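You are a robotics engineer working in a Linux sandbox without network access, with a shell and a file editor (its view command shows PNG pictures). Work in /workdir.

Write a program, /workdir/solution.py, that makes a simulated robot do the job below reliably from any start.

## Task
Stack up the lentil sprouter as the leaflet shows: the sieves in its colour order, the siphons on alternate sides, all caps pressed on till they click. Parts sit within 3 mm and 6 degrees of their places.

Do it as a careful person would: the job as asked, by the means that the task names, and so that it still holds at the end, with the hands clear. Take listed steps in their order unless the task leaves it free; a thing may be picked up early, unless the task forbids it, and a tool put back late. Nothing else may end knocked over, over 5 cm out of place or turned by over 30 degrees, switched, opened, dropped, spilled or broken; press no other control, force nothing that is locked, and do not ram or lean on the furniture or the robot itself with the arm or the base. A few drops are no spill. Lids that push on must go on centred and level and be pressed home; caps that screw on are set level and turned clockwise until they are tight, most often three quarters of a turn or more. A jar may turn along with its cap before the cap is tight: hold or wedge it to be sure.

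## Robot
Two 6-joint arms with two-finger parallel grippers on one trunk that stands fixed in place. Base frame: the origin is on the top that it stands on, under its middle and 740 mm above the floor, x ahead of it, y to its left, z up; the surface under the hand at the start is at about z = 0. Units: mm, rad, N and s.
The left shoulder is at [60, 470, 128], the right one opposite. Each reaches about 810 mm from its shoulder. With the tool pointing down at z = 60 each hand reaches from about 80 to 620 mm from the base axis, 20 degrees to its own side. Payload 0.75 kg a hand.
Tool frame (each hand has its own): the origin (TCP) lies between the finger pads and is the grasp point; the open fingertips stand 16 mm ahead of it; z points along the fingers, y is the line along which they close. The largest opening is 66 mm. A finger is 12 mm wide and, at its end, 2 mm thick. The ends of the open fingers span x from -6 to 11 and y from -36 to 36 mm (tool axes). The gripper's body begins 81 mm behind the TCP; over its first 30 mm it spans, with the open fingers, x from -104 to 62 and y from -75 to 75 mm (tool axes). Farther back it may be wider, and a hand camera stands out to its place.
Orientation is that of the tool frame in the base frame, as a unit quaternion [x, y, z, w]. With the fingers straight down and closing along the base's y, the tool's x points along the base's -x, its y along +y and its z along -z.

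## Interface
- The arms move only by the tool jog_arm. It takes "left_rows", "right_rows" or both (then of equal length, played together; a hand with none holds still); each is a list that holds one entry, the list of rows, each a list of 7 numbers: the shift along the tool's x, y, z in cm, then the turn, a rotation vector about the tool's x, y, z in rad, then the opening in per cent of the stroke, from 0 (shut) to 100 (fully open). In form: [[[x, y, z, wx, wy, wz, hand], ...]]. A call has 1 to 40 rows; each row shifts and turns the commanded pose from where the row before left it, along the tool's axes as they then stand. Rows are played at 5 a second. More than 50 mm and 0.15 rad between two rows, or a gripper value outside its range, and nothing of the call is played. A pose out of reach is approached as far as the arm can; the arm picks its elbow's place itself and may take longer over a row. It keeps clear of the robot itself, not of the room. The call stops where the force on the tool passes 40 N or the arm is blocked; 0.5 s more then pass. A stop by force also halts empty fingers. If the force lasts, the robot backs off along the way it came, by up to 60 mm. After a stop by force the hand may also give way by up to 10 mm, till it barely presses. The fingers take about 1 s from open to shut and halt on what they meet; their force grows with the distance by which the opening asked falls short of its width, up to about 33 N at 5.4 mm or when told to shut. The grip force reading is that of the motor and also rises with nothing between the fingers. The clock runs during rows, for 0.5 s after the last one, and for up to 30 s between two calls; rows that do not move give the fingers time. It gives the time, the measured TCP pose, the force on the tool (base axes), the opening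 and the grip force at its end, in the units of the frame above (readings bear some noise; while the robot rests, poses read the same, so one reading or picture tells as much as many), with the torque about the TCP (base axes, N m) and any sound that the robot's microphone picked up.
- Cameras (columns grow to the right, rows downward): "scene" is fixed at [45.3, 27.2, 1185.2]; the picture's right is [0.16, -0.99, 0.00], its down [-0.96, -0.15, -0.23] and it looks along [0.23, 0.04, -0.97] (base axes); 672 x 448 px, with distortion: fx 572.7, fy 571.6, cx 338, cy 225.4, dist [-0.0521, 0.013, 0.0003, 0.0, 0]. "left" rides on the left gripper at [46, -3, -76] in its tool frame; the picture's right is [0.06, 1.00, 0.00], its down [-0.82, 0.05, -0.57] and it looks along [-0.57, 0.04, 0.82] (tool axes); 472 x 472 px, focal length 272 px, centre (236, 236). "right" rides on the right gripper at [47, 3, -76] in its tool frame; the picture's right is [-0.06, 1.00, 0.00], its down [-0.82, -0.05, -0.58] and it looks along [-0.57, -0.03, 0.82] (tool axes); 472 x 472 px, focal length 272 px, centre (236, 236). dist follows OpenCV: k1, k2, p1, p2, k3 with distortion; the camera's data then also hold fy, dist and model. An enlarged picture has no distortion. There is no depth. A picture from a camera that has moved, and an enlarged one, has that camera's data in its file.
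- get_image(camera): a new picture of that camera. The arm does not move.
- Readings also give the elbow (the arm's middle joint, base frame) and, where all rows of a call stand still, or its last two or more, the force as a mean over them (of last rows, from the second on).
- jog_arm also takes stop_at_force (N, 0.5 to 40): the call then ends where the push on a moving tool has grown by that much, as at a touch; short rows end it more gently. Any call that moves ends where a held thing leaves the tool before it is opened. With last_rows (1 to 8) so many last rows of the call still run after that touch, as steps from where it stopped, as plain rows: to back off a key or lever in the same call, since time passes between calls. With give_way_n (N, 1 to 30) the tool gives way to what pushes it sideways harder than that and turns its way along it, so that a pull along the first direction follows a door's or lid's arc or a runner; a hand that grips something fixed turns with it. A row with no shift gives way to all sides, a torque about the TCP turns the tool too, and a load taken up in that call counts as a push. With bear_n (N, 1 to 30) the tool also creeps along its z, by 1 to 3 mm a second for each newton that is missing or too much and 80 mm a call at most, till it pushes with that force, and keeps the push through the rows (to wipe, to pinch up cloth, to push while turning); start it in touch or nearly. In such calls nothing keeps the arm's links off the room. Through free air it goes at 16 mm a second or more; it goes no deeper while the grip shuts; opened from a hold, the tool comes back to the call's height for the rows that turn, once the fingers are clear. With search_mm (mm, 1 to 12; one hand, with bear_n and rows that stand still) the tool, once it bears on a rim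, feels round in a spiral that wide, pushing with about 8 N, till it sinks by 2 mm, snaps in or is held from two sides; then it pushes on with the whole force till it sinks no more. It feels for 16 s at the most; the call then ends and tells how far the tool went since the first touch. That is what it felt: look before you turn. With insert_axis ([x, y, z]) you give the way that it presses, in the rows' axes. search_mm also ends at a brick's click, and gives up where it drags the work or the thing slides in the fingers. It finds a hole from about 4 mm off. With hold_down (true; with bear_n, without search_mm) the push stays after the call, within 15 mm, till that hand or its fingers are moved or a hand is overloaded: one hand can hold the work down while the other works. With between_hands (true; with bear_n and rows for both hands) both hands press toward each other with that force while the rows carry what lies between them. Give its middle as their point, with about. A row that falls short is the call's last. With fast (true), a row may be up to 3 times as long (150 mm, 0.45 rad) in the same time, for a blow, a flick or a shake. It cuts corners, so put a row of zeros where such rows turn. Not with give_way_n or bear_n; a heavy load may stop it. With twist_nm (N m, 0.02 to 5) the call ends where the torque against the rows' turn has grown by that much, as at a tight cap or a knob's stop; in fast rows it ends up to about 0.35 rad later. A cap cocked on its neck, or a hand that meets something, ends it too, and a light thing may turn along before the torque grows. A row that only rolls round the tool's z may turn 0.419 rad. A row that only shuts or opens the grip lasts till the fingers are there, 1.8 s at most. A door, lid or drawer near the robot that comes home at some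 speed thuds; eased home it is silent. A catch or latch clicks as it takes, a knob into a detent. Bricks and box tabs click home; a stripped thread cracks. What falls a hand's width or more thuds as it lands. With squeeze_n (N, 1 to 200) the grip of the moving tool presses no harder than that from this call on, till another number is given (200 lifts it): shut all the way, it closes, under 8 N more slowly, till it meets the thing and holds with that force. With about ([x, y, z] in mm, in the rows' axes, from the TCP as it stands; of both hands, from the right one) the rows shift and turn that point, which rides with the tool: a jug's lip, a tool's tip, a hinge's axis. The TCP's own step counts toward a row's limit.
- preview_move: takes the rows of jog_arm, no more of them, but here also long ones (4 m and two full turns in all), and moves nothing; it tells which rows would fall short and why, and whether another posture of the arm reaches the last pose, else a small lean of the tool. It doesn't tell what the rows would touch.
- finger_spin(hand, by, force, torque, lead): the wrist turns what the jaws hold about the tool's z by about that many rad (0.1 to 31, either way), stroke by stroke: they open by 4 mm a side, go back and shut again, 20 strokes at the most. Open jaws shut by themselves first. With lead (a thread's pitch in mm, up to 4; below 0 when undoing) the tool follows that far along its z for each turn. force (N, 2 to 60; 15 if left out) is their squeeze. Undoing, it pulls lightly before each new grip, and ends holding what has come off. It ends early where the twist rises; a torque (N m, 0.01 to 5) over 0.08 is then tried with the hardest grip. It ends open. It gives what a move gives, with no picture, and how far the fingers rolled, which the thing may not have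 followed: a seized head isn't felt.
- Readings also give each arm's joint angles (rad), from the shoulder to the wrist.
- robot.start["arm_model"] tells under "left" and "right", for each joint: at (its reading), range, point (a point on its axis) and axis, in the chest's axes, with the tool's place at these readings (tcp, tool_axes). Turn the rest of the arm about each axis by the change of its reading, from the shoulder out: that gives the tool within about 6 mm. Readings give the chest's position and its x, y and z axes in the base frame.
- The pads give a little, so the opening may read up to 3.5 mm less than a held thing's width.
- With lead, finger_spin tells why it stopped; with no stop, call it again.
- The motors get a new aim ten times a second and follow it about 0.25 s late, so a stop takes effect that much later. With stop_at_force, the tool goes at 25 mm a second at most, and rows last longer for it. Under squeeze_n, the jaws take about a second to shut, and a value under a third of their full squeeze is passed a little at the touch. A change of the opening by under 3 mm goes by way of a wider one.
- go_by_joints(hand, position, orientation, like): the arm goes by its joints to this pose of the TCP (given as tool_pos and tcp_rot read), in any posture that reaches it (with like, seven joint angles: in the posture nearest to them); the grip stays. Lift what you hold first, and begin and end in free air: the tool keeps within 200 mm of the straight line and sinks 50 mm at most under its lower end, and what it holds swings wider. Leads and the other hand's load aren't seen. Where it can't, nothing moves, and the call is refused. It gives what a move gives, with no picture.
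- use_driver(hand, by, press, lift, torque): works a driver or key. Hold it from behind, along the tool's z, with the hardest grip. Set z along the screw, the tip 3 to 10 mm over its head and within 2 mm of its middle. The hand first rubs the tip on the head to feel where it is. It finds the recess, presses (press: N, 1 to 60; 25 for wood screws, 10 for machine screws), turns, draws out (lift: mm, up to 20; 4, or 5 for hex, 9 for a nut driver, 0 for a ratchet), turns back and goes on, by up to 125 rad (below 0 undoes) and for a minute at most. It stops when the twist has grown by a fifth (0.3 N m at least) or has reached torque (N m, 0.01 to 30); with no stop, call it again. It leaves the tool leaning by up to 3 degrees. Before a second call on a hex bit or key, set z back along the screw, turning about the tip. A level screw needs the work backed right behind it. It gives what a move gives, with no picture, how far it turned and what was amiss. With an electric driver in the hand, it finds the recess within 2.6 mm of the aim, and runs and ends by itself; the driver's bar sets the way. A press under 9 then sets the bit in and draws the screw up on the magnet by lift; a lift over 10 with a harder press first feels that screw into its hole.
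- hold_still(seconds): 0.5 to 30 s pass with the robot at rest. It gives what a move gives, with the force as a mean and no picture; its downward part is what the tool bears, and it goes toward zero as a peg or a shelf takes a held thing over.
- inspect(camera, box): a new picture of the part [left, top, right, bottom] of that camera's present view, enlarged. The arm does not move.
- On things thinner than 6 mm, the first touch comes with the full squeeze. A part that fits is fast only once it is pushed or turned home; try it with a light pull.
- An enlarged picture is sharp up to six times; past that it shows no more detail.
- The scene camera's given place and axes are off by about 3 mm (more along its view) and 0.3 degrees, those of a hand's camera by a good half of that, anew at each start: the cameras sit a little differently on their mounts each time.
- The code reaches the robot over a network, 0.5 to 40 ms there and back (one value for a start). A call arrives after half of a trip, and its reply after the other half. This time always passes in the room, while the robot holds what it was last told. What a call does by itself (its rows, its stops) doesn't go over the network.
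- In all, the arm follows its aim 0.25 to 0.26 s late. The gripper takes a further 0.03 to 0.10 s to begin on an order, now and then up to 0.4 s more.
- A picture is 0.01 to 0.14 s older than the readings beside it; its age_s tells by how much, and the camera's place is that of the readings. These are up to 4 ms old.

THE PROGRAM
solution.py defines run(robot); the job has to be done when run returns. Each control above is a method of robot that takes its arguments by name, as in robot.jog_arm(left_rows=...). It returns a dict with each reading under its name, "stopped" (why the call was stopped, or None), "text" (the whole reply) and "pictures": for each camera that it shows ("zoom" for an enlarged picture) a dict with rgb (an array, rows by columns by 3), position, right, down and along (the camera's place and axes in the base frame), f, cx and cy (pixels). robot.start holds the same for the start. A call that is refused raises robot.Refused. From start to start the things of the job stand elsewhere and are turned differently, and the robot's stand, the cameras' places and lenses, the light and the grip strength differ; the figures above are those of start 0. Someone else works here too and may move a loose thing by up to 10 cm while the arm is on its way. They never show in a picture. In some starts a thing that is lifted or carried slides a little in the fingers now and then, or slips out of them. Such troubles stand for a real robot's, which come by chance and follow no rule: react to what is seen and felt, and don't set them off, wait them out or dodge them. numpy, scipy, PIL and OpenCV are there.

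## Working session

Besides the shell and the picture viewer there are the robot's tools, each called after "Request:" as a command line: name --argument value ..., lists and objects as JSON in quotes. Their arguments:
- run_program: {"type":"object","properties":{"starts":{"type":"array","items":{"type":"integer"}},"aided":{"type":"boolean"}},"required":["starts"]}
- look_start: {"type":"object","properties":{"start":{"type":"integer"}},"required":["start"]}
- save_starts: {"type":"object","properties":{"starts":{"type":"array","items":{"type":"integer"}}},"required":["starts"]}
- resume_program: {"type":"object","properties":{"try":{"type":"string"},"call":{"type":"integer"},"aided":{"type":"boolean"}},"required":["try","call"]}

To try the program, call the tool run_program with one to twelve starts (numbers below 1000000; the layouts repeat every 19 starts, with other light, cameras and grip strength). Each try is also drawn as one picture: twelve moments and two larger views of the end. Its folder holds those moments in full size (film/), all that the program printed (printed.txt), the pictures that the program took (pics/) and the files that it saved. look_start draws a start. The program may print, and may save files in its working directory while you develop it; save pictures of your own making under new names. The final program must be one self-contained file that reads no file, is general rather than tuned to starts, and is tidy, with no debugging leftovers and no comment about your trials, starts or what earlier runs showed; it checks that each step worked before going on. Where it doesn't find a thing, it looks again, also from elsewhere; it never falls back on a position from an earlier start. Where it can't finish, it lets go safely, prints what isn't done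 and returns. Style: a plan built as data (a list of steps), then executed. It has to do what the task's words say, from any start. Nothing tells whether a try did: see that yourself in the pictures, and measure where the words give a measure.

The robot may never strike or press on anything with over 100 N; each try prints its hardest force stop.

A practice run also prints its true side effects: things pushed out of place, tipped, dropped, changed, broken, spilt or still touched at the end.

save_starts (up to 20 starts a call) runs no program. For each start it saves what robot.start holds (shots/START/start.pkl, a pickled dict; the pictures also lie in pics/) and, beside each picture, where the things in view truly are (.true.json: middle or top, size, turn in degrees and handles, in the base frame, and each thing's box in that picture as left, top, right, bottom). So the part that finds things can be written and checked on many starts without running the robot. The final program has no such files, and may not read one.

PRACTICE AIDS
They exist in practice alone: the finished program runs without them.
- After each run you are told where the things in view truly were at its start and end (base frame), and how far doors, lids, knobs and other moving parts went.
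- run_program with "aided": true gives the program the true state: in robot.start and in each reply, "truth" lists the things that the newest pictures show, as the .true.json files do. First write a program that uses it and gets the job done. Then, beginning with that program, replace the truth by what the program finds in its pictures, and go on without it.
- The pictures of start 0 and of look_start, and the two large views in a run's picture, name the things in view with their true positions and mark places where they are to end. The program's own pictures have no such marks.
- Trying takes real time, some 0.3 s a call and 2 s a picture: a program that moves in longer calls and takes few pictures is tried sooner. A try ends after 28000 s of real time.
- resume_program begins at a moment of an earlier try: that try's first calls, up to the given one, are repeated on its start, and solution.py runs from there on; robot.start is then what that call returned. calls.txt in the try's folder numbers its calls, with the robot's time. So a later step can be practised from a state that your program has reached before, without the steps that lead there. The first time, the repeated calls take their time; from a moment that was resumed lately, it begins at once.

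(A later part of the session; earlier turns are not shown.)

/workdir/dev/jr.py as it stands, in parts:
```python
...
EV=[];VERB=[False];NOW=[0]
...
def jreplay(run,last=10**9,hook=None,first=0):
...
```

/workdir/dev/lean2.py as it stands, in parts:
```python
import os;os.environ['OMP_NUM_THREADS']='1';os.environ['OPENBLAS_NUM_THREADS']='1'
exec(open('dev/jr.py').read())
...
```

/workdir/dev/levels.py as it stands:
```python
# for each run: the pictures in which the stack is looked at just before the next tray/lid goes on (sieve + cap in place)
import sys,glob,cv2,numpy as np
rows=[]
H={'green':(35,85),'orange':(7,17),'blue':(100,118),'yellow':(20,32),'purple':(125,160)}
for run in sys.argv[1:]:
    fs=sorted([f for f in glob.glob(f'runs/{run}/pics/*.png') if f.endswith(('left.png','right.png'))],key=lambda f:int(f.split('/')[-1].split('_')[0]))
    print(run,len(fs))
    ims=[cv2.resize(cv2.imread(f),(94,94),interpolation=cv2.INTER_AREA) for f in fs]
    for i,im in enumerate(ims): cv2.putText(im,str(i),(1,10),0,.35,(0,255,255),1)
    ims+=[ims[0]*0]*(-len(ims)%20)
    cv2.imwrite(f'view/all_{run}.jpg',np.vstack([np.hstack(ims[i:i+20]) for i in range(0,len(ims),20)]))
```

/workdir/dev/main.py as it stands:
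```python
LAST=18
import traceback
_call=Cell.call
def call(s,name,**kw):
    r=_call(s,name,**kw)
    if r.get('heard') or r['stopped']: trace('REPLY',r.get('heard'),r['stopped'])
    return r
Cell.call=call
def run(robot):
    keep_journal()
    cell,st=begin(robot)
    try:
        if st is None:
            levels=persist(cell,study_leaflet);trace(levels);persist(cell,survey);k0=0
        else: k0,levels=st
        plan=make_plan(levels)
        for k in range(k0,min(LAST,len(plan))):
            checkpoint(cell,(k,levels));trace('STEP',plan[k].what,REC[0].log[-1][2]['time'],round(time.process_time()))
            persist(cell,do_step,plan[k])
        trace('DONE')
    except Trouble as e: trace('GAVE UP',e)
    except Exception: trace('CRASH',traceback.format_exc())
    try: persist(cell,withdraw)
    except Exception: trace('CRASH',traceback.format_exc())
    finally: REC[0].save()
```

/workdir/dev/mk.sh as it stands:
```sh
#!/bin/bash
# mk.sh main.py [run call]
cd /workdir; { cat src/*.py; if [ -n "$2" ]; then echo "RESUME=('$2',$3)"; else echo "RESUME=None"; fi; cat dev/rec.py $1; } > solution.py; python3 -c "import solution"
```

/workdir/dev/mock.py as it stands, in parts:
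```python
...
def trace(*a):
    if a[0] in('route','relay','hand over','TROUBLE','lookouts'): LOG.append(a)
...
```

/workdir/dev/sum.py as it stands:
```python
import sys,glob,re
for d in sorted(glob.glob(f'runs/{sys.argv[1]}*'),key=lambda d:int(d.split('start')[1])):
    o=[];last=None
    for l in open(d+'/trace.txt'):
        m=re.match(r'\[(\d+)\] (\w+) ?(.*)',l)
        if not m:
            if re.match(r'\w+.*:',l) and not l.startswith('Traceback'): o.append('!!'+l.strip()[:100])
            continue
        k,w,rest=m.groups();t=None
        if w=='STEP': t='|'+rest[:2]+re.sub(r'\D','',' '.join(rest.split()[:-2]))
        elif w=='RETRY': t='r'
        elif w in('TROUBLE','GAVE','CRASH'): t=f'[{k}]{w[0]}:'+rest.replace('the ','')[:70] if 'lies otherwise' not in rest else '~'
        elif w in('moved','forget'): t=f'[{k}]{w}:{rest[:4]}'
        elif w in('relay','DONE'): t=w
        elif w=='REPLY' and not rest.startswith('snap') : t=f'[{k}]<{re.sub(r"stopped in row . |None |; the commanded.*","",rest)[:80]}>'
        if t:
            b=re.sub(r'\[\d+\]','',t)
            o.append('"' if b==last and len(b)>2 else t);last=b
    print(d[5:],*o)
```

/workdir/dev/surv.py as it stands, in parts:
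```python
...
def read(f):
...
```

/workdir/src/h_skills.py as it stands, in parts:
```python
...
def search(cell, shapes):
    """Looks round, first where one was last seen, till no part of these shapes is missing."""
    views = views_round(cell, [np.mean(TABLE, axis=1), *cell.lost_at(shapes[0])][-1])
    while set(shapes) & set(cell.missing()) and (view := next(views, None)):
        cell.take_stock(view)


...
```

View /workdir/view/a.jpg

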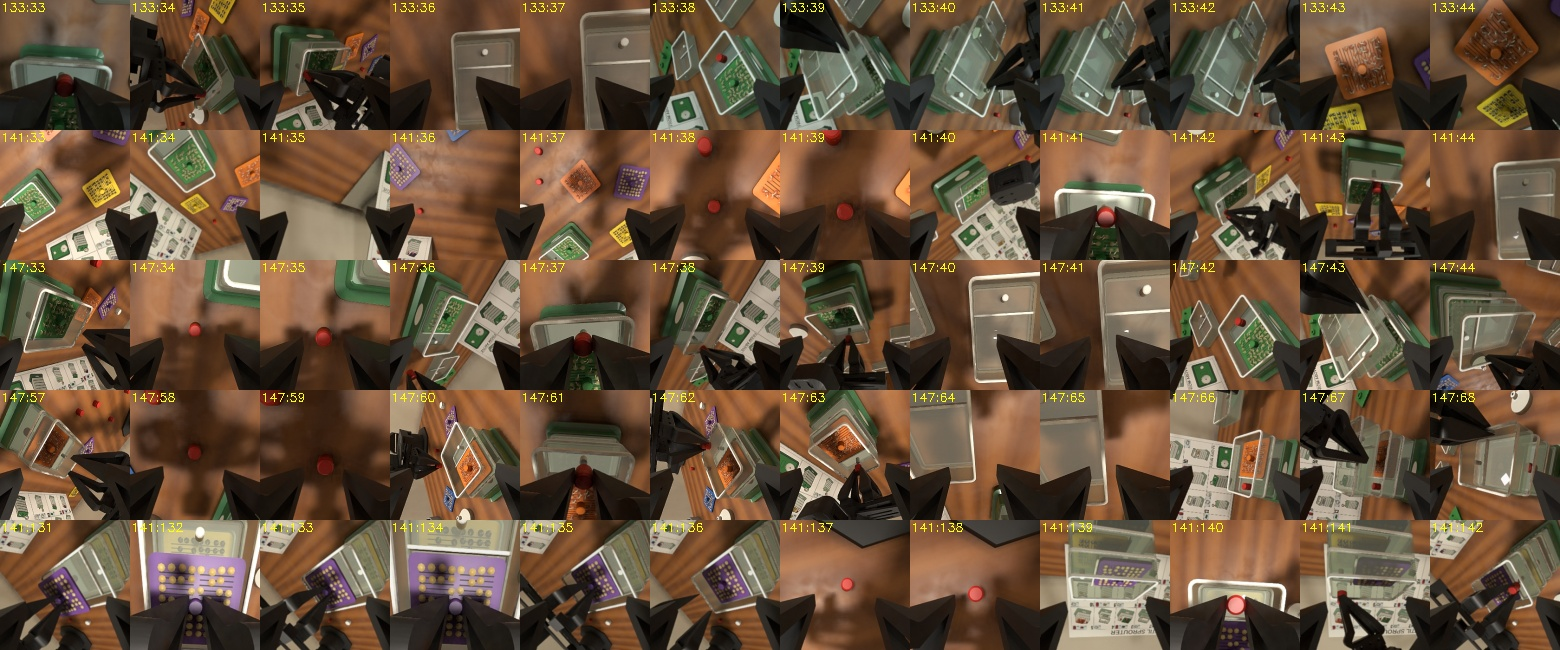

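Request:
run_program --starts '[148,149,150,151,152,153,154,155,156,157,158,159]'

```text
start 148: the program ran to its end; ended at 1108 s after 511 calls; force stops 0; side effects: none; picture: runs/052_start148/film.png
truly, at the start (base frame, mm): 
truly, at the end (base frame, mm): drip pan middle [393.0, 70.0, 20.0], turned -90.0 degrees; sprouting tray middle [393.0, 69.0, 185.0], turned -90.0 degrees; sprouting tray middle [393.0, 69.0, 152.0], turned 90.0 degrees; orange seed sieve middle [393.0, 52.0, 82.0], turned 90.0 degrees; sprouting tray middle [394.0, 70.0, 53.0], turned -90.0 degrees; blue seed sieve middle [394.0, 86.0, 115.0], turned 90.0 degrees; sprouting tray middle [394.0, 69.0, 86.0], turned 90.0 degrees; yellow seed sieve middle [392.0, 50.0, 148.0], turned -90.0 degrees; sprouting tray middle [393.0, 69.0, 119.0], turned -90.0 degrees; purple seed sieve middle [393.0, 87.0, 181.0], turned 90.0 degrees; sprouter lid middle [393.0, 70.0, 213.0], turned -90.0 degrees; watering funnel middle [393.0, 105.0, 229.0], turned 29.0 degrees; siphon cap middle [393.0, 27.0, 182.0], turned -35.0 degrees; vent cap middle [392.0, 30.0, 218.0], turned -118.0 degrees; sprouter leaflet middle [633.0, 290.0, 133.0], turned -90.0 degrees
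The sprouter is stacked up.

start 149: the program ran to its end; ended at 1136 s after 682 calls; force stops 0; side effects: sprout bed is still touched; picture: runs/052_start149/film.png
truly, at the start (base frame, mm): 
truly, at the end (base frame, mm): 
Stopped, as the stack is not to be seen. Not done: blue sieve, siphon cap 3, tray 4, yellow sieve, siphon cap 4, tray 5, purple sieve, siphon cap 5, lid, funnel, vent cap.
The hands are not clear, as the stack is not to be seen.

start 150: the program ran to its end; ended at 1211 s after 577 calls; force stops 0; side effects: none; picture: runs/052_start150/film.png
truly, at the start (base frame, mm): drip pan middle [393.0, -1.0, 20.0], turned -90.0 degrees; sprouting tray middle [191.0, -268.0, 20.0], turned 29.0 degrees; green seed sieve middle [362.0, 188.0, 9.0], turned -79.0 degrees; sprouting tray middle [257.0, -418.0, 20.0], turned -54.0 degrees; orange seed sieve middle [105.0, -61.0, 9.0], turned 17.0 degrees; sprouting tray middle [322.0, -177.0, 20.0], turned -89.0 degrees; blue seed sieve middle [298.0, 447.0, 9.0], turned 125.0 degrees; sprouting tray middle [437.0, -362.0, 20.0], turned -58.0 degrees; yellow seed sieve middle [474.0, 415.0, 9.0], turned -64.0 degrees; sprouting tray middle [509.0, -211.0, 20.0], turned -94.0 degrees; purple seed sieve middle [153.0, 303.0, 9.0], turned -101.0 degrees; sprouter lid middle [605.0, -313.0, 15.0], turned 54.0 degrees; watering funnel middle [253.0, -13.0, 21.0], turned -68.0 degrees; siphon cap middle [252.0, 162.0, 9.0], turned 53.0 degrees; siphon cap middle [196.0, 150.0, 9.0], turned 153.0 degrees; siphon cap middle [136.0, 171.0, 9.0], turned -127.0 degrees
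truly, at the end (base frame, mm): drip pan middle [393.0, -1.0, 20.0], turned -90.0 degrees; sprouting tray middle [393.0, -2.0, 185.0], turned -90.0 degrees; green seed sieve middle [394.0, 17.0, 49.0], turned -90.0 degrees; sprouting tray middle [393.0, -2.0, 152.0], turned 90.0 degrees; sprouting tray middle [393.0, -1.0, 53.0], turned -90.0 degrees; blue seed sieve middle [393.0, 16.0, 115.0], turned -90.0 degrees; sprouting tray middle [393.0, -1.0, 86.0], turned 90.0 degrees; sprouting tray middle [393.0, -1.0, 119.0], turned -90.0 degrees; purple seed sieve middle [394.0, 15.0, 181.0], turned 90.0 degrees; sprouter lid middle [393.0, -2.0, 213.0], turned -89.0 degrees; watering funnel middle [392.0, 35.0, 229.0], turned -2.0 degrees; vent cap middle [393.0, -42.0, 218.0], turned 127.0 degrees
The sprouter is stacked up.

start 151: the program ran to its end; ended at 1133 s after 526 calls; force stops 0; side effects: none; picture: runs/052_start151/film.png
truly, at the start (base frame, mm): drip pan middle [393.0, -1.0, 20.0], turned -90.0 degrees; sprouting tray middle [133.0, -72.0, 20.0], turned 145.0 degrees; green seed sieve middle [243.0, 392.0, 9.0], turned -4.0 degrees; sprouting tray middle [255.0, -294.0, 20.0], turned 155.0 degrees; orange seed sieve middle [279.0, 98.0, 9.0], turned -140.0 degrees; sprouting tray middle [398.0, -203.0, 20.0], turned -91.0 degrees; blue seed sieve middle [442.0, 484.0, 9.0], turned -92.0 degrees; sprouting tray middle [348.0, -458.0, 20.0], turned -159.0 degrees; yellow seed sieve middle [475.0, 138.0, 9.0], turned -86.0 degrees; sprouting tray middle [512.0, -231.0, 20.0], turned -100.0 degrees; purple seed sieve middle [335.0, 263.0, 9.0], turned -83.0 degrees; sprouter lid middle [632.0, -380.0, 15.0], turned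 116.0 degrees; watering funnel middle [281.0, -72.0, 21.0], turned -96.0 degrees; siphon cap middle [109.0, 284.0, 9.0], turned -83.0 degrees; siphon cap middle [143.0, 49.0, 9.0], turned -3.0 degrees; siphon cap middle [179.0, 200.0, 9.0], turned -66.0 degrees
truly, at the end (base frame, mm): drip pan middle [393.0, -1.0, 20.0], turned -90.0 degrees; sprouting tray middle [393.0, -1.0, 53.0], turned -90.0 degrees; sprouting tray middle [394.0, 0.0, 152.0], turned 89.0 degrees; sprouting tray middle [394.0, 0.0, 119.0], turned -91.0 degrees; blue seed sieve middle [394.0, 17.0, 115.0], turned -91.0 degrees; sprouting tray middle [394.0, 0.0, 86.0], turned 90.0 degrees; yellow seed sieve middle [393.0, -18.0, 148.0], turned -92.0 degrees; sprouting tray middle [394.0, -1.0, 185.0], turned -91.0 degrees; sprouter lid middle [394.0, -1.0, 213.0], turned -92.0 degrees; watering funnel middle [395.0, 35.0, 229.0], turned -37.0 degrees; vent cap middle [393.0, -41.0, 218.0], turned -99.0 degrees
The sprouter is stacked up.

start 152: the program ran to its end; ended at 1094 s after 514 calls; force stops 0; side effects: none; picture: runs/052_start152/film.png
truly, at the start (base frame, mm): 
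truly, at the end (base frame, mm): drip pan middle [393.0, 70.0, 20.0], turned -90.0 degrees; sprouting tray middle [392.0, 69.0, 119.0], turned -90.0 degrees; green seed sieve middle [393.0, 88.0, 49.0], turned -90.0 degrees; sprouting tray middle [392.0, 69.0, 185.0], turned -90.0 degrees; orange seed sieve middle [392.0, 53.0, 82.0], turned -90.0 degrees; sprouting tray middle [392.0, 69.0, 152.0], turned 90.0 degrees; blue seed sieve middle [391.0, 87.0, 115.0], turned 90.0 degrees; sprouting tray middle [392.0, 70.0, 86.0], turned 90.0 degrees; yellow seed sieve middle [390.0, 50.0, 148.0], turned -90.0 degrees; sprouting tray middle [393.0, 70.0, 53.0], turned -90.0 degrees; purple seed sieve middle [392.0, 87.0, 181.0], turned 90.0 degrees; sprouter lid middle [393.0, 68.0, 213.0], turned -90.0 degrees; watering funnel middle [394.0, 104.0, 229.0], turned 123.0 degrees; vent cap middle [393.0, 28.0, 218.0], turned 15.0 degrees
The sprouter is stacked up.

start 153: the program ran to its end; ended at 1206 s after 569 calls; force stops 0; side effects: none; picture: runs/052_start153/film.png
truly, at the start (base frame, mm): drip pan middle [358.0, 35.0, 20.0], turned -90.0 degrees; sprouting tray middle [151.0, -112.0, 20.0], turned -78.0 degrees; green seed sieve middle [420.0, 303.0, 9.0], turned -113.0 degrees; sprouting tray middle [185.0, -270.0, 20.0], turned -139.0 degrees; orange seed sieve middle [289.0, 187.0, 9.0], turned -100.0 degrees; sprouting tray middle [376.0, -138.0, 20.0], turned -87.0 degrees; blue seed sieve middle [474.0, 495.0, 9.0], turned -27.0 degrees; sprouting tray middle [358.0, -310.0, 20.0], turned -93.0 degrees; yellow seed sieve middle [445.0, 163.0, 9.0], turned -109.0 degrees; sprouting tray middle [520.0, -161.0, 20.0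], turned -92.0 degrees; purple seed sieve middle [337.0, 335.0, 9.0], turned -108.0 degrees; sprouter lid middle [497.0, -348.0, 15.0], turned -69.0 degrees; watering funnel middle [207.0, 13.0, 21.0], turned -85.0 degrees; siphon cap middle [168.0, 190.0, 9.0], turned 43.0 degrees; siphon cap middle [208.0, 154.0, 9.0], turned -81.0 degrees; siphon cap middle [235.0, 367.0, 9.0], turned -61.0 degrees
truly, at the end (base frame, mm): drip pan middle [358.0, 35.0, 20.0], turned -90.0 degrees; sprouting tray middle [358.0, 34.0, 119.0], turned -90.0 degrees; green seed sieve middle [358.0, 51.0, 49.0], turned -90.0 degrees; sprouting tray middle [358.0, 34.0, 86.0], turned 90.0 degrees; orange seed sieve middle [360.0, 16.0, 82.0], turned -90.0 degrees; sprouting tray middle [358.0, 35.0, 53.0], turned -90.0 degrees; blue seed sieve middle [360.0, 52.0, 115.0], turned -91.0 degrees; sprouting tray middle [359.0, 34.0, 152.0], turned 90.0 degrees; yellow seed sieve middle [358.0, 17.0, 148.0], turned -90.0 degrees; sprouting tray middle [359.0, 34.0, 185.0], turned -90.0 degrees; purple seed sieve middle [358.0, 51.0, 181.0], turned 90.0 degrees; sprouter lid middle [358.0, 35.0, 213.0], turned -90.0 degrees; watering funnel middle [358.0, 71.0, 229.0], turned -60.0 degrees; vent cap middle [358.0, -5.0, 218.0], turned 12.0 degrees
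The sprouter is stacked up.

start 154: the program ran to its end; ended at 1135 s after 548 calls; force stops 0; side effects: none; picture: runs/052_start154/film.png
truly, at the start (base frame, mm): drip pan middle [393.0, -1.0, 20.0], turned -90.0 degrees; sprouting tray middle [123.0, -83.0, 20.0], turned 76.0 degrees; green seed sieve middle [442.0, 249.0, 9.0], turned -83.0 degrees; sprouting tray middle [185.0, -263.0, 20.0], turned -50.0 degrees; orange seed sieve middle [320.0, 172.0, 9.0], turned -95.0 degrees; sprouting tray middle [414.0, -179.0, 20.0], turned -84.0 degrees; blue seed sieve middle [147.0, 240.0, 9.0], turned 1.0 degrees; sprouting tray middle [426.0, -343.0, 20.0], turned -112.0 degrees; yellow seed sieve middle [474.0, 141.0, 9.0], turned -91.0 degrees; sprouting tray middle [578.0, -276.0, 20.0], turned -75.0 degrees; purple seed sieve middle [326.0, 299.0, 9.0], turned -94.0 degrees; sprouter lid middle [522.0, -439.0, 15.0], turned 59.0 degrees; watering funnel middle [229.0, -10.0, 21.0], turned -71.0 degrees; siphon cap middle [310.0, -134.0, 9.0], turned -52.0 degrees; siphon cap middle [331.0, -101.0, 9.0], turned 162.0 degrees; siphon cap middle [261.0, -138.0, 9.0], turned 136.0 degrees
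truly, at the end (base frame, mm): drip pan middle [393.0, -1.0, 20.0], turned -90.0 degrees; sprouting tray middle [393.0, 0.0, 119.0], turned -90.0 degrees; green seed sieve middle [393.0, 18.0, 49.0], turned -90.0 degrees; sprouting tray middle [393.0, 0.0, 86.0], turned 90.0 degrees; orange seed sieve middle [393.0, -18.0, 82.0], turned -90.0 degrees; sprouting tray middle [393.0, 0.0, 53.0], turned -90.0 degrees; blue seed sieve middle [394.0, 16.0, 115.0], turned -90.0 degrees; sprouting tray middle [394.0, 0.0, 152.0], turned 90.0 degrees; yellow seed sieve middle [393.0, -17.0, 148.0], turned -90.0 degrees; sprouting tray middle [394.0, 0.0, 185.0], turned -90.0 degrees; purple seed sieve middle [394.0, 18.0, 181.0], turned 90.0 degrees; sprouter lid middle [393.0, 0.0, 213.0], turned -90.0 degrees; watering funnel middle [393.0, 36.0, 229.0], turned -99.0 degrees; siphon cap middle [393.0, 42.0, 83.0], turned -103.0 degrees; siphon cap middle [394.0, -42.0, 50.0], turned -168.0 degrees; siphon cap middle [394.0, -42.0, 116.0], turned 146.0 degrees
The sprouter is stacked up.

start 155: the program ran to its end; ended at 1105 s after 530 calls; force stops 0; side effects: none; picture: runs/052_start155/film.png
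truly, at the start (base frame, mm): drip pan middle [393.0, 70.0, 20.0], turned -90.0 degrees; sprouting tray middle [268.0, -121.0, 20.0], turned -82.0 degrees; green seed sieve middle [455.0, 306.0, 9.0], turned -97.0 degrees; sprouting tray middle [212.0, -312.0, 20.0], turned -7.0 degrees; orange seed sieve middle [324.0, 192.0, 9.0], turned -117.0 degrees; sprouting tray middle [412.0, -105.0, 20.0], turned -82.0 degrees; blue seed sieve middle [395.0, 474.0, 9.0], turned -143.0 degrees; sprouting tray middle [427.0, -283.0, 20.0], turned -71.0 degrees; yellow seed sieve middle [341.0, 353.0, 9.0], turned 43.0 degrees; sprouting tray middle [542.0, -106.0, 20.0], turned -87.0 degrees; purple seed sieve middle [174.0, 221.0, 9.0], turned 126.0 degrees; sprouter lid middle [545.0, -233.0, 15.0], turned -81.0 degrees; watering funnel middle [238.0, 19.0, 21.0], turned -121.0 degrees; siphon cap middle [226.0, 292.0, 9.0], turned -67.0 degrees; siphon cap middle [363.0, 593.0, 9.0], turned -101.0 degrees; siphon cap middle [244.0, 512.0, 9.0], turned 53.0 degrees
truly, at the end (base frame, mm): drip pan middle [393.0, 70.0, 20.0], turned -90.0 degrees; sprouting tray middle [394.0, 70.0, 185.0], turned -90.0 degrees; green seed sieve middle [394.0, 88.0, 49.0], turned -90.0 degrees; sprouting tray middle [394.0, 70.0, 152.0], turned 90.0 degrees; orange seed sieve middle [394.0, 51.0, 82.0], turned -90.0 degrees; sprouting tray middle [393.0, 70.0, 53.0], turned -90.0 degrees; blue seed sieve middle [394.0, 86.0, 115.0], turned -90.0 degrees; sprouting tray middle [394.0, 69.0, 86.0], turned 90.0 degrees; yellow seed sieve middle [395.0, 52.0, 148.0], turned -90.0 degrees; sprouting tray middle [394.0, 69.0, 119.0], turned -90.0 degrees; purple seed sieve middle [394.0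, 86.0, 181.0], turned -89.0 degrees; sprouter lid middle [394.0, 70.0, 213.0], turned -90.0 degrees; watering funnel middle [394.0, 105.0, 229.0], turned 94.0 degrees; vent cap middle [395.0, 30.0, 218.0], turned 4.0 degrees
The sprouter is stacked up.

start 156: the program ran to its end; ended at 1087 s after 509 calls; force stops 0; side effects: none; picture: runs/052_start156/film.png
truly, at the start (base frame, mm): drip pan middle [393.0, 70.0, 20.0], turned -90.0 degrees; sprouting tray middle [295.0, -144.0, 20.0], turned -97.0 degrees; green seed sieve middle [454.0, 348.0, 9.0], turned -103.0 degrees; sprouting tray middle [123.0, -269.0, 20.0], turned 167.0 degrees; orange seed sieve middle [176.0, 120.0, 9.0], turned 39.0 degrees; sprouting tray middle [419.0, -121.0, 20.0], turned -99.0 degrees; blue seed sieve middle [494.0, 536.0, 9.0], turned -77.0 degrees; sprouting tray middle [356.0, -293.0, 20.0], turned -118.0 degrees; yellow seed sieve middle [473.0, 220.0, 9.0], turned -90.0 degrees; sprouting tray middle [514.0, -110.0, 20.0], turned -93.0 degrees; purple seed sieve middle [219.0, 474.0, 9.0], turned -166.0 degrees; sprouter lid middle [553.0, -338.0, 15.0], turned 117.0 degrees; watering funnel middle [249.0, 26.0, 21.0], turned -71.0 degrees; siphon cap middle [215.0, 186.0, 9.0], turned -73.0 degrees; siphon cap middle [281.0, 146.0, 9.0], turned 155.0 degrees; siphon cap middle [339.0, -48.0, 9.0], turned 122.0 degrees
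truly, at the end (base frame, mm): drip pan middle [393.0, 70.0, 20.0], turned -90.0 degrees; sprouting tray middle [393.0, 70.0, 152.0], turned 89.0 degrees; green seed sieve middle [394.0, 87.0, 49.0], turned -90.0 degrees; sprouting tray middle [393.0, 71.0, 185.0], turned -91.0 degrees; orange seed sieve middle [392.0, 52.0, 82.0], turned 90.0 degrees; sprouting tray middle [393.0, 70.0, 119.0], turned -91.0 degrees; blue seed sieve middle [393.0, 87.0, 115.0], turned -90.0 degrees; sprouting tray middle [393.0, 70.0, 86.0], turned 90.0 degrees; yellow seed sieve middle [391.0, 51.0, 148.0], turned -91.0 degrees; sprouting tray middle [393.0, 70.0, 53.0], turned -90.0 degrees; purple seed sieve middle [394.0, 88.0, 181.0], turned -91.0 degrees; sprouter lid middle [393.0, 71.0, 213.0], turned -91.0 degrees; watering funnel middle [395.0, 107.0, 229.0], turned 41.0 degrees; siphon cap middle [393.0, 28.0, 50.0], turned 112.0 degrees; vent cap middle [393.0, 31.0, 218.0], turned -68.0 degrees
The sprouter is stacked up.

start 157: the program ran to its end; ended at 1130 s after 532 calls; force stops 0; side effects: none; picture: runs/052_start157/film.png
truly, at the start (base frame, mm): 
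truly, at the end (base frame, mm): drip pan middle [393.0, -1.0, 20.0], turned -90.0 degrees; sprouting tray middle [393.0, 0.0, 119.0], turned -90.0 degrees; green seed sieve middle [392.0, 16.0, 49.0], turned -90.0 degrees; sprouting tray middle [394.0, 0.0, 86.0], turned 90.0 degrees; orange seed sieve middle [395.0, -17.0, 82.0], turned -90.0 degrees; sprouting tray middle [394.0, 0.0, 53.0], turned -90.0 degrees; blue seed sieve middle [392.0, 17.0, 115.0], turned -90.0 degrees; sprouting tray middle [393.0, -1.0, 152.0], turned 90.0 degrees; yellow seed sieve middle [392.0, -18.0, 148.0], turned -90.0 degrees; sprouting tray middle [393.0, 0.0, 185.0], turned -90.0 degrees; purple seed sieve middle [394.0, 17.0, 181.0], turned 90.0 degrees; sprouter lid middle [393.0, 0.0, 213.0], turned -90.0 degrees; watering funnel middle [393.0, 36.0, 229.0], turned -92.0 degrees; vent cap middle [394.0, -40.0, 218.0], turned 38.0 degrees
The sprouter is stacked up.

start 158: the program ran to its end; ended at 1123 s after 517 calls; force stops 0; side effects: none; picture: runs/052_start158/film.png
truly, at the start (base frame, mm): 
truly, at the end (base frame, mm): drip pan middle [393.0, 70.0, 20.0], turned -90.0 degrees; sprouting tray middle [393.0, 70.0, 86.0], turned 91.0 degrees; green seed sieve middle [392.0, 87.0, 49.0], turned -89.0 degrees; sprouting tray middle [392.0, 70.0, 152.0], turned 91.0 degrees; orange seed sieve middle [392.0, 51.0, 82.0], turned -89.0 degrees; sprouting tray middle [391.0, 70.0, 185.0], turned -89.0 degrees; blue seed sieve middle [392.0, 87.0, 115.0], turned 91.0 degrees; sprouting tray middle [392.0, 70.0, 119.0], turned -89.0 degrees; yellow seed sieve middle [392.0, 53.0, 148.0], turned -88.0 degrees; sprouting tray middle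 [393.0, 70.0, 53.0], turned -89.0 degrees; purple seed sieve middle [391.0, 88.0, 181.0], turned 91.0 degrees; sprouter lid middle [392.0, 70.0, 213.0], turned -89.0 degrees; watering funnel middle [392.0, 106.0, 229.0], turned 92.0 degrees; vent cap middle [393.0, 30.0, 218.0], turned -84.0 degrees
The sprouter is stacked up.

start 159: the program ran to its end; ended at 1101 s after 518 calls; force stops 0; side effects: none; picture: runs/052_start159/film.png
truly, at the start (base frame, mm): drip pan middle [393.0, -1.0, 20.0], turned -90.0 degrees; sprouting tray middle [287.0, -182.0, 20.0], turned -97.0 degrees; green seed sieve middle [433.0, 336.0, 9.0], turned 124.0 degrees; sprouting tray middle [129.0, -249.0, 20.0], turned 46.0 degrees; orange seed sieve middle [290.0, 147.0, 9.0], turned -62.0 degrees; sprouting tray middle [427.0, -160.0, 20.0], turned -83.0 degrees; blue seed sieve middle [290.0, 502.0, 9.0], turned 132.0 degrees; sprouting tray middle [339.0, -403.0, 20.0], turned 42.0 degrees; yellow seed sieve middle [479.0, 127.0, 9.0], turned -58.0 degrees; sprouting tray middle [537.0, -220.0, 20.0], turned -87.0 degrees; purple seed sieve middle [337.0, 403.0, 9.0], turned -54.0 degrees; sprouter lid middle [596.0, -368.0, 15.0], turned -150.0 degrees; watering funnel middle [268.0, -21.0, 21.0], turned -90.0 degrees; siphon cap middle [212.0, -120.0, 9.0], turned -62.0 degrees; siphon cap middle [349.0, 197.0, 9.0], turned 59.0 degrees; siphon cap middle [153.0, 79.0, 9.0], turned -49.0 degrees
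truly, at the end (base frame, mm): drip pan middle [393.0, -1.0, 20.0], turned -90.0 degrees; sprouting tray middle [393.0, -1.0, 53.0], turned -90.0 degrees; green seed sieve middle [393.0, 16.0, 49.0], turned 90.0 degrees; sprouting tray middle [393.0, -1.0, 152.0], turned 90.0 degrees; orange seed sieve middle [393.0, -20.0, 82.0], turned 90.0 degrees; sprouting tray middle [394.0, -1.0, 86.0], turned 90.0 degrees; blue seed sieve middle [394.0, 15.0, 115.0], turned -90.0 degrees; sprouting tray middle [393.0, -1.0, 185.0], turned -90.0 degrees; yellow seed sieve middle [393.0, -19.0, 148.0], turned -90.0 degrees; sprouting tray middle [394.0, -1.0, 119.0], turned -90.0 degrees; purple seed sieve middle [392.0, 16.0, 181.0], turned 90.0 degrees; sprouter lid middle [392.0, -1.0, 213.0], turned -90.0 degrees; watering funnel middle [392.0, 34.0, 229.0], turned 20.0 degrees; vent cap middle [392.0, -41.0, 218.0], turned 32.0 degrees
The sprouter is stacked up.
```

```bash
cd /workdir && python3 dev/levels.py 052_start149 && python3 - <<'E'
import cv2
im=cv2.imread('/workdir/view/all_052_start149.jpg');cv2.imwrite('/workdir/view/b.jpg',im[94*3:94*6])
E
cat dev/pv.py; cat dev/rp.py | head -30
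```

```text
052_start149 251
import cv2,glob,numpy as np,re,sys
run,a,n=sys.argv[1],int(sys.argv[2]),int(sys.argv[3])
F=sorted(glob.glob(f'runs/{run}/pics/*.png'),key=lambda f:int(re.search(r'pics/(\d+)',f)[1]))[3:]
L=[l.split() for l in open(f'runs/{run}/calls.txt')];C=[l[0] for l in L if l[3] in('get_image','inspect')]
S=[(c,f) for c,f in zip(C,F) if int(c)>=a][:n]
ims=[cv2.putText(cv2.resize(cv2.imread(f),(400,400)),c+' '+f.split('_')[-1][0],(5,20),0,.6,(0,255,255),2) for c,f in S]
cv2.imwrite('view/a.jpg',np.vstack([np.hstack(ims[i:i+4]) for i in range(0,n,4)]))
# replay harness: replay(run, call, mainfile) runs the program on logged replies from a checkpoint
exec(open('dev/play.py').read())
RESUME=None
exec(open('dev/rec.py').read())
class Stop(BaseException): pass
def replay(runname,call,last=10**9):
    R=Replay(runname);first=0
    class RR(Rec):
        def save(s): pass
        def __getattr__(s,n):
            if not n.startswith('_') and R.k+first>=last: raise Stop
            return Rec.__getattr__(s,n)
    def begin(robot):
        robot=REC[0]=RR(robot);robot.first=call
        if not call: cell,st=Cell(robot),None
        else:
            R.k=call-first;cell,st=Un(open(f'runs/{runname}/ck{call}.pkl','rb')).load()
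        globals()['CELL']=cell
        return cell,st
    def checkpoint(cell,state):
        if REC[0].log[-1][0] not in('jog_arm','start'): cell.call('hold_still',seconds=.5)
    globals().update(begin=begin,checkpoint=checkpoint)
    try: run(R)
    except Stop: pass
    return CELL
```

View /workdir/view/b.jpg

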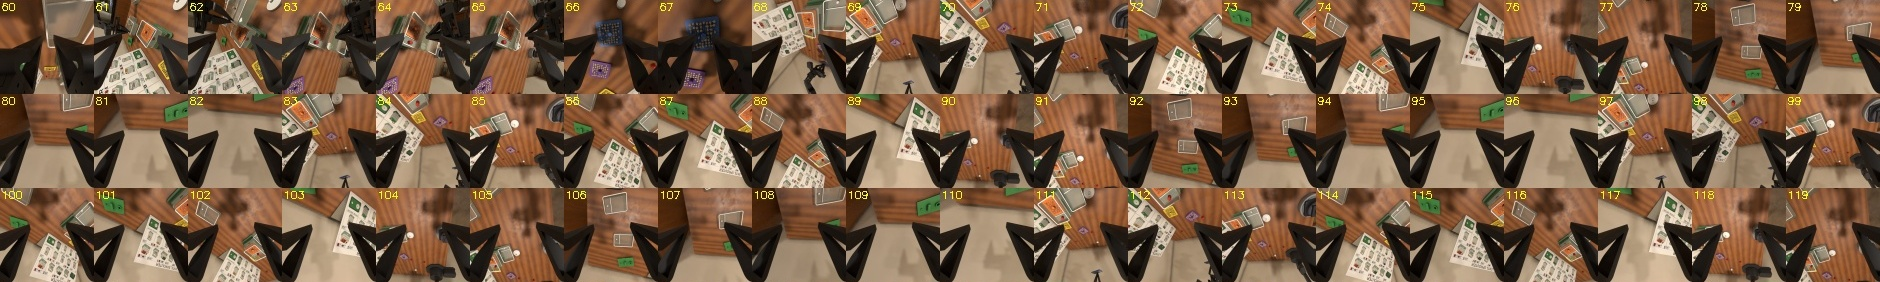

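```bash
cd /workdir && cat > dev/lv3.py <<'E'
import sys,glob,cv2,numpy as np,re
def files(run):
    F=sorted(glob.glob(f'runs/{run}/pics/*.png'),key=lambda f:int(re.search(r'pics/(\d+)',f)[1]))
    C=['0']*3+[l.split()[0] for l in open(f'runs/{run}/calls.txt') if l.split()[3] in('get_image','inspect')]
    return [(c,f) for c,f in zip(C,F) if f.endswith(('left.png','right.png'))]
size,cols=int(sys.argv[1]),int(sys.argv[2]);ims=[]
for a in sys.argv[3:]:
    run,ks=a.split(':');fs=files(run.replace('_','_start'))
    for k in (range(*map(int,ks.split('-'))) if '-' in ks else map(int,ks.split(','))):
        im=cv2.resize(cv2.imread(fs[k][1]),(size,size),interpolation=cv2.INTER_AREA)
        cv2.putText(im,f'{k} call {fs[k][0]} {fs[k][1].split("_")[-1][0]}',(1,14),0,.5,(0,255,255),1);ims.append(im)
ims+=[ims[0]*0]*(-len(ims)%cols)
cv2.imwrite('view/a.jpg',np.vstack([np.hstack(ims[i:i+cols]) for i in range(0,len(ims),cols)]))
E
python3 dev/lv3.py 400 4 052_149:59,60,61,62,63,64,65,68
```

```text
(no output)
```

View /workdir/view/a.jpg

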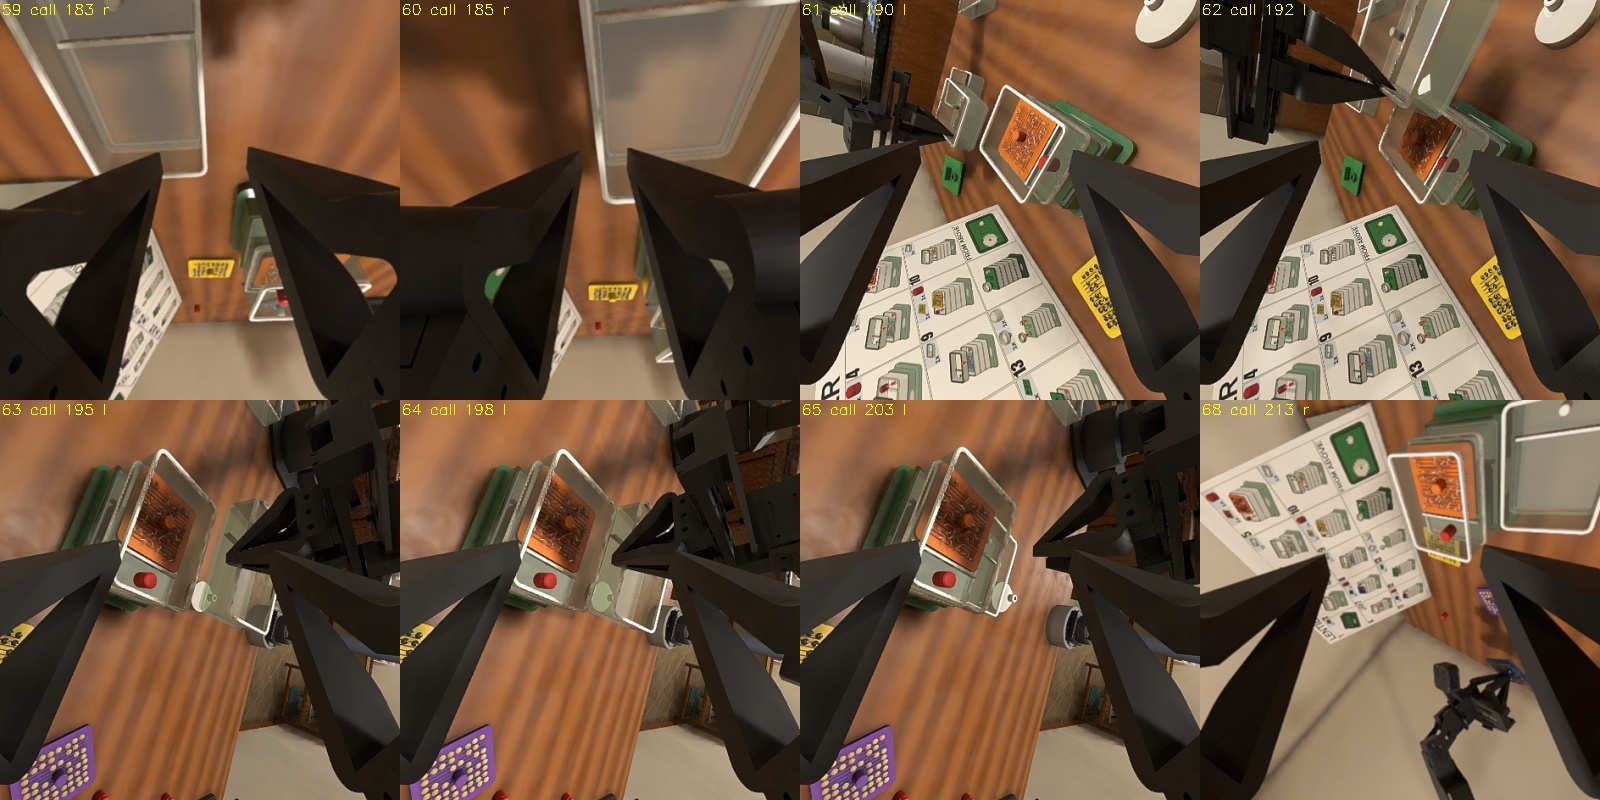

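```bash
cd /workdir && cat > dev/sup.py <<'E'
import sys,glob,re,numpy as np,collections
D=collections.defaultdict(list)
for pat in sys.argv[1:]:
  for d in sorted(glob.glob(f'runs/{pat}*')):
    prev=None
    for l in open(d+'/trace.txt'):
        m=re.match(r'\[(\d+)\] (STEP|take|look|own|touch|end|base) (.*)',l)
        if not m: continue
        if m[2]=='STEP': step=re.sub(r'[\d. ]+$','',m[3]);step='sieve' if 'sieve' in step else step;prev=None;continue
        f=re.findall(r'(\d\.\d\d)/(\d\.\d\d)',m[3])
        if not f: continue
        s,sh=map(float,f[-1])
        tag=m[2]
        if tag in('look','take'):
            if prev and prev[0]==tag:
                if tag=='look': D[step,'lookmax'].append((max(s,prev[1]),sh,d[5:]+':'+m[1]))
                tag+='2'
        D[step,tag].append((s,sh,d[5:]+':'+m[1]));prev=(tag,s)
for k in sorted(D):
    if k[1] in('lookmax','end','take2','own'):
        v=sorted(D[k]);print(*k,len(v),*['%.2f/%.1f'%x[:2] for x in v[:5]],'med %.2f'%v[len(v)//2][0],v[0][2].replace('_start','_'))
E
python3 dev/sup.py 026 028; sed 's/^LAST=18/LAST=8/' dev/main.py > dev/main6.py; bash dev/mk.sh dev/main6.py
```

```text
funnel end 21 0.43/0.9 0.68/0.8 0.71/0.8 0.74/0.8 0.74/0.8 med 0.79 028_87:539
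funnel lookmax 21 0.59/0.9 0.66/1.0 0.70/0.9 0.70/0.9 0.71/0.9 med 0.78 026_93:497
funnel own 63 0.64/0.6 0.68/0.6 0.69/0.6 0.70/0.5 0.71/0.5 med 0.99 026_93:479
funnel take2 43 0.02/1.0 0.65/1.0 0.67/1.0 0.70/1.0 0.74/1.0 med 0.88 026_86:452
lid end 21 0.74/0.9 0.83/0.8 0.84/0.8 0.86/0.7 0.86/0.8 med 0.90 026_88:437
lid lookmax 21 0.84/0.9 0.86/0.9 0.86/0.9 0.87/0.9 0.88/0.8 med 0.91 028_103:445
lid own 44 0.90/0.5 0.91/0.5 0.92/0.8 0.94/0.4 0.94/0.7 med 1.00 028_101:463
lid take2 25 0.08/0.4 0.81/0.8 0.99/0.4 0.99/0.4 0.99/0.6 med 1.00 026_87:498
sieve end 107 0.73/0.6 0.77/0.5 0.79/0.6 0.81/0.7 0.82/0.6 med 0.97 026_93:328
sieve lookmax 108 0.76/0.8 0.76/0.9 0.79/0.9 0.82/0.9 0.82/0.9 med 0.92 028_102:71
sieve own 321 0.80/0.5 0.82/0.5 0.82/0.5 0.84/0.6 0.85/0.5 med 0.97 028_98:66
sieve take2 107 0.01/0.7 0.05/0.8 0.92/0.8 0.95/0.8 0.95/0.8 med 1.00 028_103:207
siphon cap lookmax 105 0.69/0.6 0.73/0.8 0.73/0.8 0.74/0.7 0.74/0.8 med 0.86 026_94:338
siphon cap own 120 0.74/0.4 0.76/0.4 0.76/0.5 0.77/0.4 0.77/0.4 med 0.95 026_92:192
siphon cap take2 111 0.00/1.0 0.90/1.0 0.90/1.0 0.90/1.0 0.91/1.0 med 0.99 028_102:88
tray end 105 0.59/0.9 0.68/1.0 0.70/0.9 0.70/1.0 0.71/0.9 med 0.82 026_86:359
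tray lookmax 109 0.66/0.9 0.68/0.9 0.68/0.9 0.68/0.9 0.69/0.8 med 0.79 028_95:57
tray take2 107 0.70/0.5 0.77/0.4 0.77/0.5 0.78/0.4 0.78/0.5 med 0.89 028_95:364
vent cap lookmax 19 0.83/0.8 0.84/0.9 0.84/0.9 0.86/0.9 0.88/0.9 med 0.91 028_102:508
vent cap own 42 0.70/0.6 0.78/0.6 0.83/0.6 0.89/0.6 0.92/0.5 med 0.99 026_91:488
vent cap take2 27 0.94/1.0 0.97/1.0 1.00/1.0 1.00/1.0 1.00/1.0 med 1.00 028_102:497
```

Request:
run_program --starts '[149]' --aided true

```text
start 149: the program ran to its end; ended at 509 s after 244 calls; force stops 0; side effects: none; picture: runs/053_start149/film.png
truly, at the start (base frame, mm): 
truly, at the end (base frame, mm):
```

```bash
cd /workdir && awk '/STEP tray 3/,/STEP blue/' runs/053_start149/trace.txt | grep -v "misfit\|settle" | cut -c1-130; python3 dev/sum.py 053; ls runs/053_start149/ck*
```

```text
[189] STEP tray 3 400.9 83
[189] route tray [ 518.12 -185.53   -0.  ] 1.304892588097647 ('right', (12, np.float64(0.2792526803190927)))
[192] take H tray 0.97/0.60
[194] take H tray 0.96/0.50
[196] gap 2.2
[197] lookouts [(-90, np.float64(1.5)), (-15, np.float64(2.8))]
[199] base H tray 0.94/0.93
[201] look H tray 0.89/0.60 tray 0.75/0.88
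[204] look H tray 0.86/0.39 tray 0.82/0.96
[207] touch H tray 0.84/0.94
[207] lean [0.03 0.3  0.  ] [0.   1.07 0.  ]
[212] end H tray 0.87/1.00
[213] STEP blue sieve 443.4 88
053_start149 |tr1 [34]forget:tray [34]T:tray is not where it was seen |gr |si1 |tr2 [124]moved:tray |or ~ |si2 |tr3 |bl DONE
runs/053_start149/ck109.pkl
runs/053_start149/ck134.pkl
runs/053_start149/ck167.pkl
runs/053_start149/ck189.pkl
runs/053_start149/ck213.pkl
runs/053_start149/ck30.pkl
runs/053_start149/ck58.pkl
runs/053_start149/ck86.pkl
```

```bash
cd /workdir && cat dev/jr.py; ls /tmp/snap 2>/dev/null | head -5; ls /tmp/snap | wc -l
```

```text
# journal replay: re-runs perception of a recorded run with the present src
exec(open('dev/play.py').read())
import os
SH={s.name:s for s in [*PARTS,LEAFLET]}
EV=[];VERB=[False];NOW=[0]
def trace(*a):
    EV.append((NOW[0],*a))
    if VERB[0]: print(f'[{NOW[0]}]',*a)
def show(*a): pass
def centre(b): return apply(b.frame,(0,0,b.shape.skin[:,2].max()/2))
def true_of(r,shape,frame,lim=12):
    c=apply(frame,(0,0,shape.skin[:,2].max()/2))
    return min([t for t in r.get('truth') or [] if shape.name in t['name'].replace(' seed','') and norm(c-t['centre'])<lim],key=lambda t:norm(c-t['centre']),default=None)
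class Feeder:
    class Refused(Exception): pass
    def __init__(s,run): s.log=load_run(run);s.start=fill(s.log[0][2]);s.k=0
    def __getattr__(s,n):
        if n.startswith('_'): raise AttributeError(n)
        return lambda **kw: fill(s.log[s.k+1][2]) if n in('get_image','inspect') else s.log[s.k+1][2]
os.makedirs('/tmp/snap',exist_ok=True)
class Pk(pickle.Pickler):
    def persistent_id(s,o): return o.name if isinstance(o,Shape) else 'robot' if isinstance(o,Feeder) else None
def jreplay(run,last=10**9,hook=None,first=0):
    R=Feeder(run);cell=Cell(R);J=pickle.load(open(f'runs/{run}/journal.pkl','rb'));V={};res=[];EV.clear();tag=None;fits={}
    i0=0
    if first:
        I=[int(f.split('@')[1]) for f in glob.glob(f'/tmp/snap/{run}@*')];i0=max([i for i in I if J[i][1]<=first],default=min(I))
        class Un(pickle.Unpickler):
            def persistent_load(s,n): return R if n=='robot' else SH[n]
        cell=Un(open(f'/tmp/snap/{run}@{i0}','rb')).load()
    def dec(e):
        if e[0]=='body':
            sh,fr=SH[e[1]],e[2];c=cell.all_of(sh);held=[t for t in c if t.hand and e[3]]
            t=min(held or c,key=lambda t:norm(t.place-fr[:3,3]),default=None)
            if t is None or not held and norm(t.place-fr[:3,3])>25:
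                trace('LOST',e[1])
                if len(c)>=PARTS.get(sh,1) and t not in cell.stack and PARTS.get(sh)==1: cell.things.remove(t)
                t=Body(cell.belief,fr.copy(),ON_TABLE,shape=sh);cell.things.append(t)
            n=18 if not sh.period else round(2*np.pi/sh.period)
            turn=min((flat(0,0,0,2*np.pi*i/n) for i in range(n)),key=lambda T:norm(offset(t.frame@T,fr)[3:]));t.local=t.local@turn
            return t
        if e[0]=='arm': return cell.arms[e[1]=='right']
        if e[0]=='view': return V[e[1]]
        if e[0]=='list': return [dec(x) for x in e[1]]
        if e[0]=='grasp': return Grasp(e[1],e[2],(),0)
        return cell if e[0]=='cell' else cell.belief if e[0]=='belief' else e[1]
    for i,(name,k,args) in enumerate(J):
        if k>last: break
        if i<i0: continue
        if not first and (name=='attach' or J[i-1][0]=='Belief.tie'): Pk(open(f'/tmp/snap/{run}@{i}','wb')).dump(cell)
        R.k=NOW[0]=k
        if name=='Belief.loosen' and len(args[1][1])>1: a=[cell.belief,cell.stack[args[1][1][0][1]!='drip pan':],dec(args[2])]
        elif name=='Cell.track' and len(args[2][1])>1:
            b=dec(args[2][1][0]);a=[cell,dec(args[1]),[b]+[t for t in cell.stack if t is not b],dec(args[3])]
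        else: a=[dec(x) for x in args]
        if not cell.stack and name=='Cell.track' and cell.all_of(PAN): cell.stack.append(cell.all_of(PAN)[0])
        if name=='Cell.track' and a[2][0].hand: a[3]=play_between_pads(a[2][0],*SLIP)
        if name=='Belief.loosen' and a[1][0].hand: a[2]=play_between_pads(a[1][0],0.7,2*DEG)
        if hook and hook(cell,name,k,a,R): continue
        if name=='show':
            tag=a[0];trace(tag,*['%s %.2f/%.2f'%(t.shape.name[:5],f.support,f.share) for t,f in fits.items()])
            res+=[dict(kind='fit',run=run,k=k,tag=tag,shape=t.shape.name,support=f.support,share=f.share,held=bool(t.hand)) for t,f in fits.items()];fits={};continue
        if name=='Fitting.misfit':
            th,base,seat,arm=a[0];r=R.log[k][2]
            if R.log[k][0]=='get_image':
                tb=true_of(r,base.shape,base.frame,16);ta=tb and true_of(r,th.shape,shifted(th.frame,tb['centre']-centre(base)),13)
                if ta:
                    e=centre(th)-centre(base)-np.subtract(ta['centre'],tb['centre']);t=tag
                    if tag=='look' and R.log[k-1][0]!='get_image': t='aim'
                    res.append(dict(kind='err',run=run,k=k,tag=t,shape=th.shape.name,e=e));trace('err',e,'base',centre(base)-tb['centre'],'tilt',ta['tilt'],round(min(tilt_of(th.frame),np.pi-tilt_of(th.frame))/DEG,1))
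            continue
        out=(getattr(a[0],name.split('.')[1])(*a[1:]) if '.' in name else globals()[name](*a))
        if isinstance(out,View): V={kk:v for kk,v in V.items() if kk>k-30};V[k+1]=out
        if name=='Cell.track': fits[a[2][0]]=out
        if name=='Cell.review': fits.update(out)
        if name=='Belief.tie' and not a[1].hand and a[1] not in cell.stack: cell.stack.append(a[1])
        if name=='Body.pass_to' and a[1] is None:
            for arm in cell.arms: arm.load=None
            if a[0].shape in(CAP,VENT) and a[0].place[2]>25: cell.stack.append(a[0])
    return cell,res,V
def picture(view,shape,frame,covers=(),k=2,crop=True,size=500,label=''):
    pts,nr,tints,_=contour(view,shape,frame,covers);px=view.pixels(pts);allpx=view.pixels(silhouette(view,shape,frame)[0]).clip(0,471)
    pl,me=edges_across(view,px,nr,tints,3);w=max(.7,.22*view.scale(frame[:3,3]));m=(me*np.exp(-.5*(pl/w)**2)).max(1)
    c=(allpx.min(0)+allpx.max(0))/2;k=size/(np.ptp(allpx,axis=0).max()+30);M=np.array([[k,0,size/2-k*c[0]],[0,k,size/2-k*c[1]]])
    im=cv2.warpAffine((255*(view.rgb[...,::-1]/255)**.7).astype(np.uint8),M,(size,size),flags=cv2.INTER_CUBIC)
    for u,mm in zip(px,m): cv2.circle(im,tuple(np.round((u*k+M[:,2])*16).astype(int)),20,(0,255,0) if mm>.3 else (255,255,0) if mm>.12 else (255,0,255),-1,cv2.LINE_AA,4)
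    cv2.putText(im,label,(3,14),0,.5,(0,255,255));return im
026_start86@1003
026_start86@1015
026_start86@104
026_start86@1061
026_start86@1072
370
```

```bash
cd /workdir && rm -f /tmp/snap/* && cat > dev/snap.py <<'E'
import os;os.environ['OMP_NUM_THREADS']='1';os.environ['OPENBLAS_NUM_THREADS']='1'
exec(open('dev/jr.py').read())
import multiprocessing as mp
def one(run):
    try: jreplay(run);return run[-3:],sum(e[1]=='LOST' for e in EV)
    except Exception as e: return run,repr(e)
runs=[r[5:] for p in sys.argv[1].split(',') for r in sorted(glob.glob('runs/'+p.replace('_','_start')))]
with mp.Pool(2) as p: print(p.map(one,runs,1))
E
time python3 dev/snap.py '028*,026*'
```

```text
Still running in the background as job /tmp/bash_jobs.1000/524880d2fab8 (pid 16734).
```

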